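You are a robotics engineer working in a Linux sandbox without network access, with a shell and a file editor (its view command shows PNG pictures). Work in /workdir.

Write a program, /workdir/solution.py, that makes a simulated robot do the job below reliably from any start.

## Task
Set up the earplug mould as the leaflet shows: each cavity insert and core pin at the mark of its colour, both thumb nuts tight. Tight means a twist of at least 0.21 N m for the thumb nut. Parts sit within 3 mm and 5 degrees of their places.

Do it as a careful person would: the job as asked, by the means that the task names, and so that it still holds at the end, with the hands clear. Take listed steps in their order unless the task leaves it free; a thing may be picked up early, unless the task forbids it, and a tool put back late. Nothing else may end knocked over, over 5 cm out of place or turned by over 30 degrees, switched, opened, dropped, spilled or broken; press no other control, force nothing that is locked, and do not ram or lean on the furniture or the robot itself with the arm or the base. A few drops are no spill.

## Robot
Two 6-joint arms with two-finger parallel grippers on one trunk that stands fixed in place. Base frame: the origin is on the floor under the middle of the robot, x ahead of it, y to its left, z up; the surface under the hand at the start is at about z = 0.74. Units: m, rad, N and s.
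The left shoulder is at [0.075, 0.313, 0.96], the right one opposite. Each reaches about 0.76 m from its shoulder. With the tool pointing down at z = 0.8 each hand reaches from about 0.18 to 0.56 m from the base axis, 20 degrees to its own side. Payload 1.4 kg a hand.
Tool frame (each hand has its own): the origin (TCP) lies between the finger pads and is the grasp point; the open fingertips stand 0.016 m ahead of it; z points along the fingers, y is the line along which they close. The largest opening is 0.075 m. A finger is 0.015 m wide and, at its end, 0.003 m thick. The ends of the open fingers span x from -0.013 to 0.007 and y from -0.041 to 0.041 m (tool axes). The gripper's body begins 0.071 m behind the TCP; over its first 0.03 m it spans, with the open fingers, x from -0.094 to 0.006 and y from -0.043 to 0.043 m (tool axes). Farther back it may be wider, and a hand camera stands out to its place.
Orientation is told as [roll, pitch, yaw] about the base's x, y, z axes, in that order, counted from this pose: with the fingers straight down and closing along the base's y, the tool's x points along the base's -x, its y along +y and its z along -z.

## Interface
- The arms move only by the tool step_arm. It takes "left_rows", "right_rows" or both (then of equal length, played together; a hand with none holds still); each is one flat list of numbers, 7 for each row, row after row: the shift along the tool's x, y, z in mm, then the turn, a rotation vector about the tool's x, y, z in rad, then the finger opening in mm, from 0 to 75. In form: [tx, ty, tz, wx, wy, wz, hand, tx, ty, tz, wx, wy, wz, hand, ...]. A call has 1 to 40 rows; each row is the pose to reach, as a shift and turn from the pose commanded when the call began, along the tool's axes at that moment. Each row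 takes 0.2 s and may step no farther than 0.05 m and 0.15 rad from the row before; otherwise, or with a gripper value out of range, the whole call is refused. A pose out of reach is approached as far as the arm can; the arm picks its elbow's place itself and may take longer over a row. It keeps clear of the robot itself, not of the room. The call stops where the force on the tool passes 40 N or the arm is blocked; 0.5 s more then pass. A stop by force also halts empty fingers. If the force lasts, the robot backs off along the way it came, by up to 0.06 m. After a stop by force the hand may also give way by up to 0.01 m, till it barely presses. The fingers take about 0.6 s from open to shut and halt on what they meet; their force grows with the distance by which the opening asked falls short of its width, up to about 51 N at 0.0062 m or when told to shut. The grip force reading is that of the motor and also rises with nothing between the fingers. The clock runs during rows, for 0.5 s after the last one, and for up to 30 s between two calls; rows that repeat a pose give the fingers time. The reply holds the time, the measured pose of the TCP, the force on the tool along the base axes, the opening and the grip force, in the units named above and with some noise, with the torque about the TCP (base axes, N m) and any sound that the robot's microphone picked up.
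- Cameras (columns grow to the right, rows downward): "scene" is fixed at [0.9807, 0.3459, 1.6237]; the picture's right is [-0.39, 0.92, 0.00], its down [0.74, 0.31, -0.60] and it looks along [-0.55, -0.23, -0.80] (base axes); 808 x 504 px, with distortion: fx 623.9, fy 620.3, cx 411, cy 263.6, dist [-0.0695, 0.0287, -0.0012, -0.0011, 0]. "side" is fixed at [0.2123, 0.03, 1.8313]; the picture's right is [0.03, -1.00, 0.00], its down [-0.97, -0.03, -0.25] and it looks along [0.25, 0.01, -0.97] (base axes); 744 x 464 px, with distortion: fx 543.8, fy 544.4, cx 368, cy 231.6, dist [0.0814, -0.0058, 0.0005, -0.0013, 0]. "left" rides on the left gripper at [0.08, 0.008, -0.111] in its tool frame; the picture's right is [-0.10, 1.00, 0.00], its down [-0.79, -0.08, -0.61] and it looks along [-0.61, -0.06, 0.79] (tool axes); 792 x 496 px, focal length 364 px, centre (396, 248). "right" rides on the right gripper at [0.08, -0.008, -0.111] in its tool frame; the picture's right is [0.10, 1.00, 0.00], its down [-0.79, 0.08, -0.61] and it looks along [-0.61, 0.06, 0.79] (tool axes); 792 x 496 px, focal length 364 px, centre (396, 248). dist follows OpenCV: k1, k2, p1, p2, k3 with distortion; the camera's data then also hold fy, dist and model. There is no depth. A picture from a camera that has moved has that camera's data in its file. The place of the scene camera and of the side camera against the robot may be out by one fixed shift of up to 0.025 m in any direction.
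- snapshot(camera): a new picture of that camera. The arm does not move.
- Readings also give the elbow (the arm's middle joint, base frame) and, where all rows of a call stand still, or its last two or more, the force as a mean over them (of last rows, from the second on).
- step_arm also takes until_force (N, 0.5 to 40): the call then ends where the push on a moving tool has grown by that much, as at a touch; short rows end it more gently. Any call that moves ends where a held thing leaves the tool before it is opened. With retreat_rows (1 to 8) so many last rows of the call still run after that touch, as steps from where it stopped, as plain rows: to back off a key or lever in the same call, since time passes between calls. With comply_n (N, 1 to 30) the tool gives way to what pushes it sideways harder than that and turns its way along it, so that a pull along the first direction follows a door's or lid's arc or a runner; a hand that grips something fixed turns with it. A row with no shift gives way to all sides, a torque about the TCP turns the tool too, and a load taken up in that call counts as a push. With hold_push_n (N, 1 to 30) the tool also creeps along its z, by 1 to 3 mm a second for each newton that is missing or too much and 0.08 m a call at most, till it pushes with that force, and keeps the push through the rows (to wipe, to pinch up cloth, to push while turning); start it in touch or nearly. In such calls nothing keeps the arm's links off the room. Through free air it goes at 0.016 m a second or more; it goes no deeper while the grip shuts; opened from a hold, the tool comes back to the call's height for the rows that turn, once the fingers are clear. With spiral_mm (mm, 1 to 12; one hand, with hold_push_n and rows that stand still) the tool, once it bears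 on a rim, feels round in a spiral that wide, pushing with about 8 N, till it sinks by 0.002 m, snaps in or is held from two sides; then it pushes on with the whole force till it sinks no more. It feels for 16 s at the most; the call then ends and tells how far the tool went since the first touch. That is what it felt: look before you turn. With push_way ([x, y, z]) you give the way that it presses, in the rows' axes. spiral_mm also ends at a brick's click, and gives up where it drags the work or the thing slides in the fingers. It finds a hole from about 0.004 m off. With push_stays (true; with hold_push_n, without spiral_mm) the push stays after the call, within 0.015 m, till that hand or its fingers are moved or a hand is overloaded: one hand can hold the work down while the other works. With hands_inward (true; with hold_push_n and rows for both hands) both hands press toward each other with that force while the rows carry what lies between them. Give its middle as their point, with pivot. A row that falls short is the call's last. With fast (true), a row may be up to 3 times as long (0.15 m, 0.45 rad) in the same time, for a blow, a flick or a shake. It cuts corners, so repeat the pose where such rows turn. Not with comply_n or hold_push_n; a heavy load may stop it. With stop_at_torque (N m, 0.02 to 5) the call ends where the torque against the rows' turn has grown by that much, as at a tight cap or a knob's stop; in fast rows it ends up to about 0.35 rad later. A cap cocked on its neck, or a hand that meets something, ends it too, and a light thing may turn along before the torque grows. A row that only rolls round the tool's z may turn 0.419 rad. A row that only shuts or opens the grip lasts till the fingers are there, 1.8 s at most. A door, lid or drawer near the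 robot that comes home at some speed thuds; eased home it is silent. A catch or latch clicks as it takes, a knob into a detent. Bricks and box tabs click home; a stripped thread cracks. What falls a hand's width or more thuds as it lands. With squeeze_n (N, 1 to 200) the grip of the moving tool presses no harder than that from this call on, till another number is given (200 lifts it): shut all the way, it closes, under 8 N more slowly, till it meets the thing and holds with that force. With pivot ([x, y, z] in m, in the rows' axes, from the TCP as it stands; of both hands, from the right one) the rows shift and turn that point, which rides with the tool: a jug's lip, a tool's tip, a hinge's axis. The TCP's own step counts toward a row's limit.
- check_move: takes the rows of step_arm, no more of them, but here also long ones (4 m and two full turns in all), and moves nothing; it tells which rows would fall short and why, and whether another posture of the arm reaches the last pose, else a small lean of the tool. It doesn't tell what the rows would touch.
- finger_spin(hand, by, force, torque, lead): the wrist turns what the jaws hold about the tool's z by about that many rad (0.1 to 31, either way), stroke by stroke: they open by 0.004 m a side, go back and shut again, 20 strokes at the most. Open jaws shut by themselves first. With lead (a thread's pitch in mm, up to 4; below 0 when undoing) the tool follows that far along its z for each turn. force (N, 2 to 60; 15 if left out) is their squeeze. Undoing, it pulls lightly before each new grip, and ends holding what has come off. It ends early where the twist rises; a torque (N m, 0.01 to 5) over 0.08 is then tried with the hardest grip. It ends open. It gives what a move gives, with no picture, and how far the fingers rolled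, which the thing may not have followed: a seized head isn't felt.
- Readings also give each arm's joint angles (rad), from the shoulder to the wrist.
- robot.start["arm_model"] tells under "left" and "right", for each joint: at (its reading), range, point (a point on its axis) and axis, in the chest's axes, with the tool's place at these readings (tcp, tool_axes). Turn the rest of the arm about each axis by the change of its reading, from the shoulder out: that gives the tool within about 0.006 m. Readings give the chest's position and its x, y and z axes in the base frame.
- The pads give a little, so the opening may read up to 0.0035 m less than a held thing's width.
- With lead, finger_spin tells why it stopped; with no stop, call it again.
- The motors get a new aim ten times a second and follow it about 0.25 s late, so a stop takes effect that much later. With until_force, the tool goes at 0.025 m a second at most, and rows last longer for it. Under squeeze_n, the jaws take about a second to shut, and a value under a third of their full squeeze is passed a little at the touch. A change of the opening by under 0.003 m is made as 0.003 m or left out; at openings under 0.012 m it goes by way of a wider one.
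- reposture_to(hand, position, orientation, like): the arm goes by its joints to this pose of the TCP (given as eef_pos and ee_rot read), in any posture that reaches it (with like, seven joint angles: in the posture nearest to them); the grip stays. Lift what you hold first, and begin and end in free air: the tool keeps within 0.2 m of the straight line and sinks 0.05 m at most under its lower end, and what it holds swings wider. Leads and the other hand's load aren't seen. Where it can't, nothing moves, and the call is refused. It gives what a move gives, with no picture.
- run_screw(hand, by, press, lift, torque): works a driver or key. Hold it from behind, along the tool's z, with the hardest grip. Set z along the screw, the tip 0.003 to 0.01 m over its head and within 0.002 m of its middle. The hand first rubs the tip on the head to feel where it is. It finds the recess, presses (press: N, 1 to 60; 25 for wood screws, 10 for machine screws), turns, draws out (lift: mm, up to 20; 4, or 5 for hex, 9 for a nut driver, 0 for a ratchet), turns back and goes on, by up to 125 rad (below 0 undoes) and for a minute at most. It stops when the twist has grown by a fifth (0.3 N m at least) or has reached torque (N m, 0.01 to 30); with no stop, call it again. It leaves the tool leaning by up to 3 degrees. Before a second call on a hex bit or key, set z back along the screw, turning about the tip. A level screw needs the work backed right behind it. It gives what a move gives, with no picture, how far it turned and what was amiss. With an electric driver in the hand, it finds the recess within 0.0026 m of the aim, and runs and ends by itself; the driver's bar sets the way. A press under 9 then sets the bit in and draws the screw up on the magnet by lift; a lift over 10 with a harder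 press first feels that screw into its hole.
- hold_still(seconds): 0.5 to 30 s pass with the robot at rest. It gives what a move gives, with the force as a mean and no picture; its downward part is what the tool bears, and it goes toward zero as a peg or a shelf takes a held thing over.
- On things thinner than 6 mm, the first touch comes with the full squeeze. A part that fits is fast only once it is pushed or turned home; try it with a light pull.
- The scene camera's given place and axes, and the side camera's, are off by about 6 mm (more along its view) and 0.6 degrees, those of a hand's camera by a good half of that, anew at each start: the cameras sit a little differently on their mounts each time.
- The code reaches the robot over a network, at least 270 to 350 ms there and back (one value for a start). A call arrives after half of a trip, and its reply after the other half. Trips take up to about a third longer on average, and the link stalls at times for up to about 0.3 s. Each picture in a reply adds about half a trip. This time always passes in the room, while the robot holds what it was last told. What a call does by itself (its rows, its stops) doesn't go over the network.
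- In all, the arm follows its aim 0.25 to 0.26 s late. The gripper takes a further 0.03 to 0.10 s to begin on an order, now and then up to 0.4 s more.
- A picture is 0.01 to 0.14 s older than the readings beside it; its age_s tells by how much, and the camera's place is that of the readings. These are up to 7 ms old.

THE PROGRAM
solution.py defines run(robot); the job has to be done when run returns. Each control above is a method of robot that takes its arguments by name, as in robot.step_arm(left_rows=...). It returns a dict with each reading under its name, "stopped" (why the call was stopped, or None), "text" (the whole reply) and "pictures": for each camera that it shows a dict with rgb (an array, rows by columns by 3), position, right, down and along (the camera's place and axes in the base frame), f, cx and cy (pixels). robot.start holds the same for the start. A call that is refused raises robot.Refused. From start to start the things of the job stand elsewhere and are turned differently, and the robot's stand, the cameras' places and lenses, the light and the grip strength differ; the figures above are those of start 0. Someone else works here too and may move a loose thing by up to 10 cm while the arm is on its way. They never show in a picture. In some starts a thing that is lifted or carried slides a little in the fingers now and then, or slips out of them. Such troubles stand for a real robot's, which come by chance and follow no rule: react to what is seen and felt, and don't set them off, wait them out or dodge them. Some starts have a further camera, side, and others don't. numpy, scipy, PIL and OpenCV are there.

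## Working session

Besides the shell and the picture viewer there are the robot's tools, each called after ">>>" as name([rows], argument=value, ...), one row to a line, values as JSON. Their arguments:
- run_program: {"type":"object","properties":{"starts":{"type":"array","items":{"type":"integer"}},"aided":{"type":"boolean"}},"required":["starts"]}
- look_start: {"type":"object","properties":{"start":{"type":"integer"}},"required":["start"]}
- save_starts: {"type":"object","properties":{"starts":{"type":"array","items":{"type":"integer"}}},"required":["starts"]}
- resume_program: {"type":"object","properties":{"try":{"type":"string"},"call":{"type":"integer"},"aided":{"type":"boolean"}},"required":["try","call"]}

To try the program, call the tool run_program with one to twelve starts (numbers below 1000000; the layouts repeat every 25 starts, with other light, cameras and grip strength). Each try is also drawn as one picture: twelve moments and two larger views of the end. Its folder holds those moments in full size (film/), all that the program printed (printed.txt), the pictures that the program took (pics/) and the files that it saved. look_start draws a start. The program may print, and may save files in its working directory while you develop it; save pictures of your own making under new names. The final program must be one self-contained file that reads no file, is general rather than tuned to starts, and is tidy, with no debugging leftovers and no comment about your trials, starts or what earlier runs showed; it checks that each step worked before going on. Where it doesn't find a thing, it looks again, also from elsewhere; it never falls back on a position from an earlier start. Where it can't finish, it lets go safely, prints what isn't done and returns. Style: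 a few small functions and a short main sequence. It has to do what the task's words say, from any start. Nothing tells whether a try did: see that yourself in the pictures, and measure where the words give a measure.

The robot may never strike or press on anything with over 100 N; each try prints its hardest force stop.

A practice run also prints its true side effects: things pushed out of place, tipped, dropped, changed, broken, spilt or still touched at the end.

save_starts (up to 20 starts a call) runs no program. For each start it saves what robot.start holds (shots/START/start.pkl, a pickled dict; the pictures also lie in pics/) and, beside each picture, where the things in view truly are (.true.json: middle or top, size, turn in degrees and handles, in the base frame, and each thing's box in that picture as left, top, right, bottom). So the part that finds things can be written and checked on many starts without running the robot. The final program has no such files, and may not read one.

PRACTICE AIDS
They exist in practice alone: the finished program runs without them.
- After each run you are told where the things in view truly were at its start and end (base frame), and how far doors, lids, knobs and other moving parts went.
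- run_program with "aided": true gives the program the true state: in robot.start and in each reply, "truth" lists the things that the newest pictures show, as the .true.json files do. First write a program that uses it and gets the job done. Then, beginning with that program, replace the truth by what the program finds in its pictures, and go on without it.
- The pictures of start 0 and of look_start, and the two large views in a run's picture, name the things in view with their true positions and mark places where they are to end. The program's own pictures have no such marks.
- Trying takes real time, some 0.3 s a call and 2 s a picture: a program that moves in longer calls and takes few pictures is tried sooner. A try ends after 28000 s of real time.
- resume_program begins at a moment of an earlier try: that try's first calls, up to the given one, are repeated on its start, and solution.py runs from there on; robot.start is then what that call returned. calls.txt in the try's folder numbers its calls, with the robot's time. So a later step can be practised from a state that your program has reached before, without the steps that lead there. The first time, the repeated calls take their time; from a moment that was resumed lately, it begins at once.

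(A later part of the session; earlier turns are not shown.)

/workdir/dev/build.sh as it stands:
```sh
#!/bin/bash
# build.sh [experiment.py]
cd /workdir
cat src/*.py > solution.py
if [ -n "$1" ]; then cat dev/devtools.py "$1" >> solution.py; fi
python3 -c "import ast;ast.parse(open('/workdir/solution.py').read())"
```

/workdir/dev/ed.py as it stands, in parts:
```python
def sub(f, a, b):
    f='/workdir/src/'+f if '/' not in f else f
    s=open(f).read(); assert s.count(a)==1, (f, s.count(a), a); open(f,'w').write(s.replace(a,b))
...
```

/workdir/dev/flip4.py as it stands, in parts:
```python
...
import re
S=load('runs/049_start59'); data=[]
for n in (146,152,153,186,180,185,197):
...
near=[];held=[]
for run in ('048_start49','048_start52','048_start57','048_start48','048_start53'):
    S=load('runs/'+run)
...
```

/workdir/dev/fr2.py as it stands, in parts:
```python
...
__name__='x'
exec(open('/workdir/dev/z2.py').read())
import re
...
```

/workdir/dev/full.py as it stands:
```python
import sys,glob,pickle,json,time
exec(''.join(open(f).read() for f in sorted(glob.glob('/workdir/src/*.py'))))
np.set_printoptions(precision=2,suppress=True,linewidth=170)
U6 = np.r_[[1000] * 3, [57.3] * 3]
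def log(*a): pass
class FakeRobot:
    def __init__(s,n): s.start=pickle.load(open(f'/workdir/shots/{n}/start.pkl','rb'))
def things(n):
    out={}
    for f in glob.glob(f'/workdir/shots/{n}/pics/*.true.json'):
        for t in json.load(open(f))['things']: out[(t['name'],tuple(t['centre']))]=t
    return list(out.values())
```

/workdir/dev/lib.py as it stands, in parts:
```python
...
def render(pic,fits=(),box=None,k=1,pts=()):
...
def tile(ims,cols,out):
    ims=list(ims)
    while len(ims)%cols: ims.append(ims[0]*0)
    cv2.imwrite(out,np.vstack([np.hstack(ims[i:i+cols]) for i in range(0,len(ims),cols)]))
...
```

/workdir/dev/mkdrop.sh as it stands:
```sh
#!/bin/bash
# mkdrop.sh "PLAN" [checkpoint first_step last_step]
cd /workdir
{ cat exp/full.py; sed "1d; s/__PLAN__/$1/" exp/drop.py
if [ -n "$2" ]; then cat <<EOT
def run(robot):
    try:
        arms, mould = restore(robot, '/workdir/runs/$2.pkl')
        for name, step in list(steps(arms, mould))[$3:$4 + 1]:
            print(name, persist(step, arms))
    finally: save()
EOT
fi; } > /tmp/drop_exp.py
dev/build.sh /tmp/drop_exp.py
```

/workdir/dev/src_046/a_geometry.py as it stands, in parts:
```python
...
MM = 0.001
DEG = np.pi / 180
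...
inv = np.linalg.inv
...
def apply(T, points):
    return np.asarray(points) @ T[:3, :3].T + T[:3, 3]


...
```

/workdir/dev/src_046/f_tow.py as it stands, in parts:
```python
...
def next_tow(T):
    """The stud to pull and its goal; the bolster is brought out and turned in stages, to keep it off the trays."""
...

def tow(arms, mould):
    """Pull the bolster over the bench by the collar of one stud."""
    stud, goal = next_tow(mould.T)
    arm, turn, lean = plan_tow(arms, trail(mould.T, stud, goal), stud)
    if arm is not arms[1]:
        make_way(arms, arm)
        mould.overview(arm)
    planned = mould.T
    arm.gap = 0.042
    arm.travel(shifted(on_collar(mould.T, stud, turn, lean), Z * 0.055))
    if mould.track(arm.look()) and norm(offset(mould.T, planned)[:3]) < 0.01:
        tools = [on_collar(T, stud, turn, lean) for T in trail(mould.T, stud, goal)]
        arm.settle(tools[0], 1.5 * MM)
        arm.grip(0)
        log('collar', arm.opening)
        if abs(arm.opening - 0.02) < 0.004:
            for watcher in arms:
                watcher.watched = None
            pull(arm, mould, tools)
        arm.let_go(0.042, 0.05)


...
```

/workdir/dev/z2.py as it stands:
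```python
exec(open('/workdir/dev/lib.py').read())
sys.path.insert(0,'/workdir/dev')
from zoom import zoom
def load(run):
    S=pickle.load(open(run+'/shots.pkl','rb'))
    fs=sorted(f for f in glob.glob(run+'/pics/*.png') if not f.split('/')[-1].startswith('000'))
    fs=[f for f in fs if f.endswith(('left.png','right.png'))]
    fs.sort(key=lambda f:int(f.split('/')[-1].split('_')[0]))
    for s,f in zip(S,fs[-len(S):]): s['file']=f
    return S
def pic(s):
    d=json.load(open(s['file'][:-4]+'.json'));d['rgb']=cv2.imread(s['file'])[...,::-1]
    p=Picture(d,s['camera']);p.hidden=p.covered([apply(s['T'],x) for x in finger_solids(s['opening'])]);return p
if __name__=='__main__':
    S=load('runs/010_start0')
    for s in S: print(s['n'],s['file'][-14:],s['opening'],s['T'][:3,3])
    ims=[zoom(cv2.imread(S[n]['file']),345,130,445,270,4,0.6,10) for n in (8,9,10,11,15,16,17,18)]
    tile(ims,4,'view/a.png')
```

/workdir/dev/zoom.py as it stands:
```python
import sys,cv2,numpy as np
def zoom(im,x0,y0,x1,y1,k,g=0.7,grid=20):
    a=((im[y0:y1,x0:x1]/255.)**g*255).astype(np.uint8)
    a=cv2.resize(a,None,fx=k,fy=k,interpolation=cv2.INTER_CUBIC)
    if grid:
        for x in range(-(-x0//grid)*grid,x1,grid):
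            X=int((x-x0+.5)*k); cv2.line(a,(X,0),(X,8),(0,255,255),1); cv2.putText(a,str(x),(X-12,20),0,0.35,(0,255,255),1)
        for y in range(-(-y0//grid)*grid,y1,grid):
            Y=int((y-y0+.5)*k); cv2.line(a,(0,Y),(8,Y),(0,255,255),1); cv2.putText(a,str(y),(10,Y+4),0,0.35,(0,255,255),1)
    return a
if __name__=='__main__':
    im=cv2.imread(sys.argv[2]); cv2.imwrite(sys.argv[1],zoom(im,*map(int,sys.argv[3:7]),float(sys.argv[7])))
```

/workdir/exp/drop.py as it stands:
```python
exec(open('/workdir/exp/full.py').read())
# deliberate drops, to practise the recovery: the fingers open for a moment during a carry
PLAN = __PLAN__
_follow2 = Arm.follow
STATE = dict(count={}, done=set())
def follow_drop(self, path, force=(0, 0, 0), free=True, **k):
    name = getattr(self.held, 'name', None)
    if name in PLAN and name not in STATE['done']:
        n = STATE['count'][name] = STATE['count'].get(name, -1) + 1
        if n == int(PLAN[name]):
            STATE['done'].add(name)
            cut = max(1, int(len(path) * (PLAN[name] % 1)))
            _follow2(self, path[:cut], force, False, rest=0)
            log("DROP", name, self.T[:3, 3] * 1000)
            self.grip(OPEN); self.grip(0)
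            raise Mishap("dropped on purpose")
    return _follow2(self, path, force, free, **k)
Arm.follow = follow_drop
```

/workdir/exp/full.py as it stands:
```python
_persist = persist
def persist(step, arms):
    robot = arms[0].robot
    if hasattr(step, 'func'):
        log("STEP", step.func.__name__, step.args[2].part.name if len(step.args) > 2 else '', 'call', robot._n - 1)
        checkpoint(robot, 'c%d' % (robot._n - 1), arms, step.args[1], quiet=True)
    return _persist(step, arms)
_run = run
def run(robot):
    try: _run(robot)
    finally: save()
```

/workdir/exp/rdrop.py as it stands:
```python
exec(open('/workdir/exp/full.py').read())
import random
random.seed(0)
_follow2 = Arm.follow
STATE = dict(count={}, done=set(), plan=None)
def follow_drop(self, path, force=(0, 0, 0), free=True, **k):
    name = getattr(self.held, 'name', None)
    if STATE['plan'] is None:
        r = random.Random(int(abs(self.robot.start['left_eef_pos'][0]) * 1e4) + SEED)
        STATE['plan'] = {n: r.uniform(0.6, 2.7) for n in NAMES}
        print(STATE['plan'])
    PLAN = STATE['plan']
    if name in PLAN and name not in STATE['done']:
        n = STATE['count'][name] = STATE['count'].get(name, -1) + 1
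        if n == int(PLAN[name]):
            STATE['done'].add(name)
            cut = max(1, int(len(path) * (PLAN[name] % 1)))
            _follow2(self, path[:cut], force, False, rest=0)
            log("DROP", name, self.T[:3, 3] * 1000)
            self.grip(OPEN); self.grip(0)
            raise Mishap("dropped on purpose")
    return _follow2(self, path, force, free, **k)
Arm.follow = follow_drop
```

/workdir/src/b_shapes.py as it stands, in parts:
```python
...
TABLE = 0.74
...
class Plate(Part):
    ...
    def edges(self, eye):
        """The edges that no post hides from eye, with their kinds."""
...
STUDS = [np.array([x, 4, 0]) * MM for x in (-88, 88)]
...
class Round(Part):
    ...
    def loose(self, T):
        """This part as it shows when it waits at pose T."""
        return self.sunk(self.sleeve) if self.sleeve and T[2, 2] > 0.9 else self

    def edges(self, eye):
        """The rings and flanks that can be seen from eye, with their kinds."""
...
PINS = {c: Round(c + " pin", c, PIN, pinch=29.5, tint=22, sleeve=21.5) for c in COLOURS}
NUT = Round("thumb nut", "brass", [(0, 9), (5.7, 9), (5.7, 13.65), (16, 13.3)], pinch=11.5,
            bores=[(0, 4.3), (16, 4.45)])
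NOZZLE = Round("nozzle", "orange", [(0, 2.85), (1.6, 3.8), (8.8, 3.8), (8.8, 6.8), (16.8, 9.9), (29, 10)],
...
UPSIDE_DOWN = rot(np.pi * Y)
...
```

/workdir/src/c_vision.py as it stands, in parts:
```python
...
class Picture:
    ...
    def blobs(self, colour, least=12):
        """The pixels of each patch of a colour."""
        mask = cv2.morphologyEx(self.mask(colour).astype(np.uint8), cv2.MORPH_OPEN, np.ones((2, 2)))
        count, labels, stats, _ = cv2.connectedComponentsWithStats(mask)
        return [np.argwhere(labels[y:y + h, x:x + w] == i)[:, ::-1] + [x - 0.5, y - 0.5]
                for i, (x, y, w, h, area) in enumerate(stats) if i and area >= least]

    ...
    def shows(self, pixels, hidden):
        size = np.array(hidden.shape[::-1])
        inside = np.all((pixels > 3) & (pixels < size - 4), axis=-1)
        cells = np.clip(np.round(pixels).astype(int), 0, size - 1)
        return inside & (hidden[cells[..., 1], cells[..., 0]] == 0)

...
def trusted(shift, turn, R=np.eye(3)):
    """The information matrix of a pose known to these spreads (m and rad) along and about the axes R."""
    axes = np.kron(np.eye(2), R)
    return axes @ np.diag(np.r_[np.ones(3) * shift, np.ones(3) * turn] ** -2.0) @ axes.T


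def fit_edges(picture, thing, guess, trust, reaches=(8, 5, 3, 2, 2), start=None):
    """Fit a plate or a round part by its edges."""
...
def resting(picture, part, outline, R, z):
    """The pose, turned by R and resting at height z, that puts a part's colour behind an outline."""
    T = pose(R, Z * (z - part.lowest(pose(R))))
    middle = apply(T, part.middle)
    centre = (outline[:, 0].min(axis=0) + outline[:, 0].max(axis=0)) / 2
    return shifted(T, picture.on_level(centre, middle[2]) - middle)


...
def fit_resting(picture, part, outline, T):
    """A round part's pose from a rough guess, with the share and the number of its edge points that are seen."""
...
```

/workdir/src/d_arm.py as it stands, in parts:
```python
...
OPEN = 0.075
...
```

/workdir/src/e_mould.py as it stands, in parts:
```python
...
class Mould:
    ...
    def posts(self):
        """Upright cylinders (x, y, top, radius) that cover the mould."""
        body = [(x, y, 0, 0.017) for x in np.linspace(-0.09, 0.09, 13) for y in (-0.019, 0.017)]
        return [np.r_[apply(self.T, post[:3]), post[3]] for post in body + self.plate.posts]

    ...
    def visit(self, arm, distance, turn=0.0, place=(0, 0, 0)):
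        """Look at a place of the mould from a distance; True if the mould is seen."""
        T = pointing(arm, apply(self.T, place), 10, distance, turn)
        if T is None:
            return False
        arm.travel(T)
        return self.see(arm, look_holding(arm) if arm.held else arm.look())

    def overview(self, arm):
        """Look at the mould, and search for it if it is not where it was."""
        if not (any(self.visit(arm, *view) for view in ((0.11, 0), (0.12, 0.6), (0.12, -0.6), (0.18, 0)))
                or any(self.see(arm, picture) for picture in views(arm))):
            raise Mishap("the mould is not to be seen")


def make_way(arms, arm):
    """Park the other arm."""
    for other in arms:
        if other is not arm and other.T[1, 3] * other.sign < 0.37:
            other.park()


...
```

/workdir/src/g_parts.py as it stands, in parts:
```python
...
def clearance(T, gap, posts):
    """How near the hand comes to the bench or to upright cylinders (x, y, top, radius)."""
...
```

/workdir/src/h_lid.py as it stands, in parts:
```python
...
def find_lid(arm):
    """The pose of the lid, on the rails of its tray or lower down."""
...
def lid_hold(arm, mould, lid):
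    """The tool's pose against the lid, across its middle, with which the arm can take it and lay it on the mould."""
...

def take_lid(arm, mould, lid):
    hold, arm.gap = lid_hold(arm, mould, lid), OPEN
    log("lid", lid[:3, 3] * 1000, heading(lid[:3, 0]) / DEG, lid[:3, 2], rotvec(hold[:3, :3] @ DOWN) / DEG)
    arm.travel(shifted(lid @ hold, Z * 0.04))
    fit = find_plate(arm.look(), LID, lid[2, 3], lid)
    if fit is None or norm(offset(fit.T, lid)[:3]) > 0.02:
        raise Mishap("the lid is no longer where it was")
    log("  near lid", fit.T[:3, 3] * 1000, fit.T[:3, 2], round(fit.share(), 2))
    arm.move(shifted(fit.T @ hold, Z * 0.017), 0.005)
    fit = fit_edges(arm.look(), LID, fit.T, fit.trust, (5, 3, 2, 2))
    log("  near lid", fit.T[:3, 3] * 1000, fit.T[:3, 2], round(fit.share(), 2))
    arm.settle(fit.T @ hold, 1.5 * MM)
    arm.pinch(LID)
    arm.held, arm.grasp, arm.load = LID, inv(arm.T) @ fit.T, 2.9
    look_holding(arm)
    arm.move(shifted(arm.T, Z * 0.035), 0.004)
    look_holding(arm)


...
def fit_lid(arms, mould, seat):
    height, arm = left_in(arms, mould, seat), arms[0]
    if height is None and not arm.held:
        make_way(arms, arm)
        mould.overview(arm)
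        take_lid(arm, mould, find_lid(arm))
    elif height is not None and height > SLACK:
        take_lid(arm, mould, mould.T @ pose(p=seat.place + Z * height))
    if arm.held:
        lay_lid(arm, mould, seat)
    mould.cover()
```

```bash
cd /workdir; cat > dev/flip2.py <<'EOF'
__name__='x'
exec(open('/workdir/dev/z2.py').read())
ims=[]
for run,n,part,R in (('049_start59',186,NUT,UPSIDE_DOWN),('049_start59',198,NUT,UPSIDE_DOWN),('048_start57',162,PINS['blue'],np.eye(3)),('048_start57',176,PINS['red'],np.eye(3))):
    S=load('runs/'+run)
    p=pic(S[n]); blob=max((b for b in p.blobs(part.colour,400) if len(b)<3000 and p.shows(b,p.hidden).all()),key=len)
    outline=cv2.convexHull(blob.astype(np.float32))
    T=resting(p,part.loose(R),outline,R,TABLE+0.004); T,s,k=fit_resting(p,part,outline,T); print(T[:3,3],s,k)
    f=fit_edges(p,part.loose(T),T,trusted(1*MM,0.3*DEG),(2,2))
    c=blob.mean(axis=0).astype(int); box=(c[0]-40,c[1]-40,c[0]+40,c[1]+40)
    e=part.loose(T).edges(apply(inv(T),p.camera[:3,3]))[0]
    ims.append((render(p,(),box,5,[apply(T,e[:,:3])]),render(p,[f],box,5)))
tile([a for a,b in ims]+[b for a,b in ims],4,'view/a.png')
EOF
python3 dev/flip2.py
```

```text
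[ 0.297 -0.405  0.755] 0.7894736842105263 105
[ 0.308 -0.413  0.757] 0.6868686868686869 68
[0.545 0.184 0.748] 0.7058823529411765 36
[0.587 0.264 0.746] 0.6666666666666666 34
```

View /workdir/view/a.png

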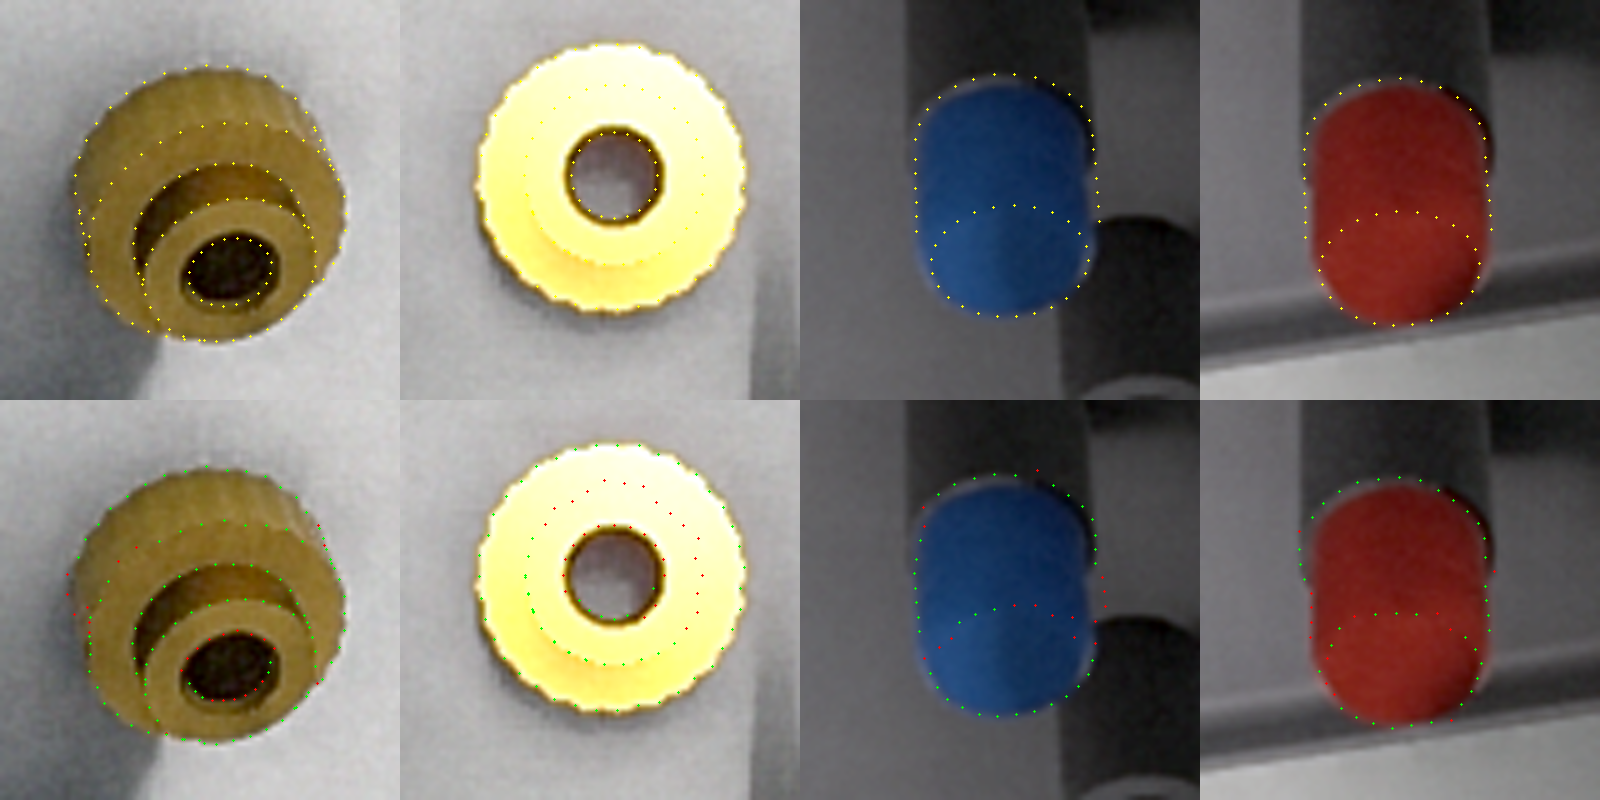

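```bash
cd /workdir; sed -i 's/bores=\[(0, 4.3), (16, 4.45)\]/bores=[(0, 4.95), (16, 4.45)]/' src/b_shapes.py; export OMP_NUM_THREADS=1 OPENBLAS_NUM_THREADS=1; python3 dev/fr2.py 049_start59 | grep -v "\-1\.  *\] was" | grep -v "\-1\.\] was" | cut -c1-80
cat > /tmp/e.py <<'EOF'
exec(open('/workdir/dev/ed.py').read())
sub('f_tow.py','''def tow(arms, mould):
    """Pull the bolster over the bench by the collar of one stud."""
    stud, goal = next_tow(mould.T)
''','''def tow(arms, mould, stud, goal):
    """Pull the bolster, which the second arm has just seen, over the bench by the collar of one stud."""
''')
sub('f_tow.py','        tow(arms, mould)\n','        tow(arms, mould, *next_tow(mould.T))\n')
sub('h_lid.py','''def take_lid(''','''def free_lid(arms, mould):
    """The pose of the loose lid; if it has fallen too near the bolster for a finger, the bolster is drawn aside."""
    arm = arms[0]
    for _ in range(3):
        make_way(arms, arm)
        mould.visit(arm, 0.11)
        lid = find_lid(arm)
        at = apply(inv(mould.T), lid[:3, 3])
        if abs(at[1]) < 0.04 or clearance(lid @ lid_hold(arm, mould, lid), OPEN, mould.posts()) > 2 * MM:
            break
        stud = STUDS[int(at[0] > 0)]
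        tow(arms[::-1], mould, stud, apply(mould.T, stud - Y * np.copysign(0.045, at[1]))[:2])
    return lid


def take_lid(''')
sub('h_lid.py','''        make_way(arms, arm)
        mould.overview(arm)
        take_lid(arm, mould, find_lid(arm))
''','''        take_lid(arm, mould, free_lid(arms, mould))
''')
EOF
python3 /tmp/e.py; grep STEP runs/049_start58/log.txt | tail -2; grep STEP runs/049_start60/log.txt | tail -1;  dev/mkdrop.sh "{'lid': 1.8}" 049_start60/c410 7 7
```

```text
049_start59 170 thumb nut far [] was [-0.02 -0.51  0.86] [ 0.15 -0.62  0.77]
049_start59 171 thumb nut near [] was [-0.02 -0.51  0.86] [ 0.15 -0.62  0.77]
049_start59 171 thumb nut far [] was [ 0.01 -0.73  0.69] [ 0.15 -0.62  0.77]
049_start59 172 thumb nut near [] was [ 0.01 -0.73  0.69] [ 0.15 -0.62  0.77]
049_start59 172 thumb nut far [] was [ 0.06 -0.53  0.85] [ 0.15 -0.62  0.77]
049_start59 173 thumb nut near [] was [ 0.06 -0.53  0.85] [ 0.15 -0.62  0.77]
049_start59 198 thumb nut far [0. 0. 1.] was [0. 0. 1.] [0.14 0.5  0.86]
049_start59 223 thumb nut far [0. 0. 1.] was [0. 0. 1.] [0.14 0.5  0.86]
049_start59 242 thumb nut far [] was [-0.04 -0.48  0.88] [-0.04 -0.57  0.82]
049_start59 243 thumb nut near [] was [-0.04 -0.48  0.88] [-0.04 -0.57  0.82]
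32 48 0.29051268597443897
[155] STEP fit_part purple insert call 474
[168] STEP fit_lid lid call 509
[123] STEP fit_lid lid call 410
```

>>> resume_program(try="049_start60", call=410)

```text
start 60: the program ran to its end; ended at 960 s after 59 calls; force stops 0; side effects: none; picture: runs/050_start60/film.png
truly, at the start (base frame, m): mould bolster middle [0.504, 0.021, 0.773], turned 151.0 degrees; cavity insert middle [0.46, 0.234, 0.758], turned -93.0 degrees; core pin middle [0.579, 0.211, 0.764], turned -93.0 degrees; cavity insert middle [0.466, 0.33, 0.758], turned -93.0 degrees; core pin middle [0.534, 0.214, 0.764], turned -93.0 degrees; cavity insert middle [0.457, 0.186, 0.758], turned -93.0 degrees; core pin middle [0.584, 0.291, 0.764], turned -93.0 degrees; cavity insert middle [0.463, 0.282, 0.758], turned -93.0 degrees; core pin middle [0.539, 0.293, 0.764], turned -93.0 degrees; mould lid plate middle [0.564, -0.215, 0.761], turned -95.0 degrees; filling nozzle middle [0.464, -0.207, 0.76], turned -95.0 degrees; thumb nut middle [0.469, -0.147, 0.752], turned -95.0 degrees; thumb nut middle [0.459, -0.267, 0.752], turned -95.0 degrees; plate tray middle [0.514, -0.211, 0.748], turned -95.0 degrees; insert tray middle [0.516, 0.255, 0.754], turned -93.0 degrees
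truly, at the end (base frame, m): mould bolster middle [0.323, -0.061, 0.773], turned -97.0 degrees; cavity insert middle [0.328, -0.014, 0.768], turned 4.0 degrees; core pin middle [0.579, 0.211, 0.764], turned -93.0 degrees; cavity insert middle [0.323, -0.046, 0.768], turned -136.0 degrees; core pin middle [0.534, 0.214, 0.764], turned -93.0 degrees; cavity insert middle [0.319, -0.077, 0.768], turned 151.0 degrees; core pin middle [0.584, 0.291, 0.764], turned -93.0 degrees; cavity insert middle [0.315, -0.109, 0.768], turned -169.0 degrees; core pin middle [0.539, 0.293, 0.764], turned -93.0 degrees; mould lid plate middle [0.327, -0.062, 0.787], turned -98.0 degrees; filling nozzle middle [0.464, -0.207, 0.76], turned -95.0 degrees; thumb nut middle [0.469, -0.147, 0.752], turned -95.0 degrees; thumb nut middle [0.459, -0.267, 0.752], turned -95.0 degrees; plate tray middle [0.514, -0.211, 0.748], turned -95.0 degrees; insert tray middle [0.516, 0.255, 0.754], turned -93.0 degrees
trouble: dropped on purpose
lid True
```

```bash
cd /workdir; grep -h "'lid':" runs/049_start58/log.txt runs/049_start60/log.txt; P=$(grep -h "'lid':" runs/049_start60/log.txt | sed "s/.*'lid': \([0-9.]*\).*/\1/"); dev/mkdrop.sh "{'lid': $P}" 049_start60/c410 7 7
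```

```text
[-1] {'green insert': 2.125058753658327, 'blue insert': 2.299945469052168, 'red insert': 1.8884907579244872, 'lid': 2.5382609259048885, 'thumb nut': 2.0310834036697343, 'blue pin': 0.8078246227612571, 'nozzle': 2.6269704178419464}
[-1] {'green insert': 2.5226769329770486, 'blue insert': 0.6820377742233298, 'red insert': 2.3691043387859936, 'lid': 2.13767912794194, 'thumb nut': 1.5808503304327877, 'blue pin': 1.4038837241963669, 'nozzle': 2.2363601880807313}
```

>>> resume_program(try="049_start60", call=410)

```text
start 60: the program ran to its end; ended at 1015 s after 80 calls; force stops 0; side effects: none; picture: runs/051_start60/film.png
truly, at the start (base frame, m): mould bolster middle [0.504, 0.021, 0.773], turned 151.0 degrees; cavity insert middle [0.46, 0.234, 0.758], turned -93.0 degrees; core pin middle [0.579, 0.211, 0.764], turned -93.0 degrees; cavity insert middle [0.466, 0.33, 0.758], turned -93.0 degrees; core pin middle [0.534, 0.214, 0.764], turned -93.0 degrees; cavity insert middle [0.457, 0.186, 0.758], turned -93.0 degrees; core pin middle [0.584, 0.291, 0.764], turned -93.0 degrees; cavity insert middle [0.463, 0.282, 0.758], turned -93.0 degrees; core pin middle [0.539, 0.293, 0.764], turned -93.0 degrees; mould lid plate middle [0.564, -0.215, 0.761], turned -95.0 degrees; filling nozzle middle [0.464, -0.207, 0.76], turned -95.0 degrees; thumb nut middle [0.469, -0.147, 0.752], turned -95.0 degrees; thumb nut middle [0.459, -0.267, 0.752], turned -95.0 degrees; plate tray middle [0.514, -0.211, 0.748], turned -95.0 degrees; insert tray middle [0.516, 0.255, 0.754], turned -93.0 degrees
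truly, at the end (base frame, m): mould bolster middle [0.291, -0.056, 0.773], turned -77.0 degrees; cavity insert middle [0.278, -0.01, 0.768], turned 24.0 degrees; core pin middle [0.579, 0.211, 0.764], turned -93.0 degrees; cavity insert middle [0.285, -0.041, 0.768], turned -115.0 degrees; core pin middle [0.534, 0.214, 0.764], turned -93.0 degrees; cavity insert middle [0.293, -0.072, 0.768], turned 171.0 degrees; core pin middle [0.584, 0.291, 0.764], turned -93.0 degrees; cavity insert middle [0.3, -0.104, 0.768], turned -149.0 degrees; core pin middle [0.539, 0.293, 0.764], turned -93.0 degrees; mould lid plate middle [0.295, -0.055, 0.787], turned -77.0 degrees; filling nozzle middle [0.464, -0.207, 0.76], turned -95.0 degrees; thumb nut middle [0.469, -0.147, 0.752], turned -95.0 degrees; thumb nut middle [0.459, -0.267, 0.752], turned -95.0 degrees; plate tray middle [0.514, -0.211, 0.748], turned -95.0 degrees; insert tray middle [0.516, 0.255, 0.754], turned -93.0 degrees
trouble: dropped on purpose
lid True
```

```bash
cd /workdir; ls; wc -l src/*.py; cat dev/build.sh; cat exp/full.py; cat dev/mkdrop.sh; cat dev/mkr.sh
```

```text
dev
exp
pics
runs
shots
solution.py
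src
start0
view
   80 src/a_geometry.py
  160 src/b_shapes.py
  294 src/c_vision.py
  318 src/d_arm.py
  114 src/e_mould.py
  104 src/f_tow.py
  390 src/g_parts.py
   86 src/h_lid.py
   83 src/i_nuts.py
   43 src/z_main.py
 1672 total
#!/bin/bash
# build.sh [experiment.py]
cd /workdir
cat src/*.py > solution.py
if [ -n "$1" ]; then cat dev/devtools.py "$1" >> solution.py; fi
python3 -c "import ast;ast.parse(open('/workdir/solution.py').read())"
_persist = persist
def persist(step, arms):
    robot = arms[0].robot
    if hasattr(step, 'func'):
        log("STEP", step.func.__name__, step.args[2].part.name if len(step.args) > 2 else '', 'call', robot._n - 1)
        checkpoint(robot, 'c%d' % (robot._n - 1), arms, step.args[1], quiet=True)
    return _persist(step, arms)
_run = run
def run(robot):
    try: _run(robot)
    finally: save()
#!/bin/bash
# mkdrop.sh "PLAN" [checkpoint first_step last_step]
cd /workdir
{ cat exp/full.py; sed "1d; s/__PLAN__/$1/" exp/drop.py
if [ -n "$2" ]; then cat <<EOT
def run(robot):
    try:
        arms, mould = restore(robot, '/workdir/runs/$2.pkl')
        for name, step in list(steps(arms, mould))[$3:$4 + 1]:
            print(name, persist(step, arms))
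    finally: save()
EOT
fi; } > /tmp/drop_exp.py
dev/build.sh /tmp/drop_exp.py
#!/bin/bash
# mkr.sh "NAMES" SEED [last step]
cd /workdir
{ cat exp/full.py; echo "NAMES, SEED = $1, $2"; sed 1d exp/rdrop.py | sed "s/print(STATE\['plan'\])/log(STATE['plan'])/"
if [ -n "$3" ]; then echo "_steps = steps"; echo "steps = lambda a, m: list(_steps(a, m))[:$3 + 1]"; fi; } > /tmp/drop_exp.py
dev/build.sh /tmp/drop_exp.py
```

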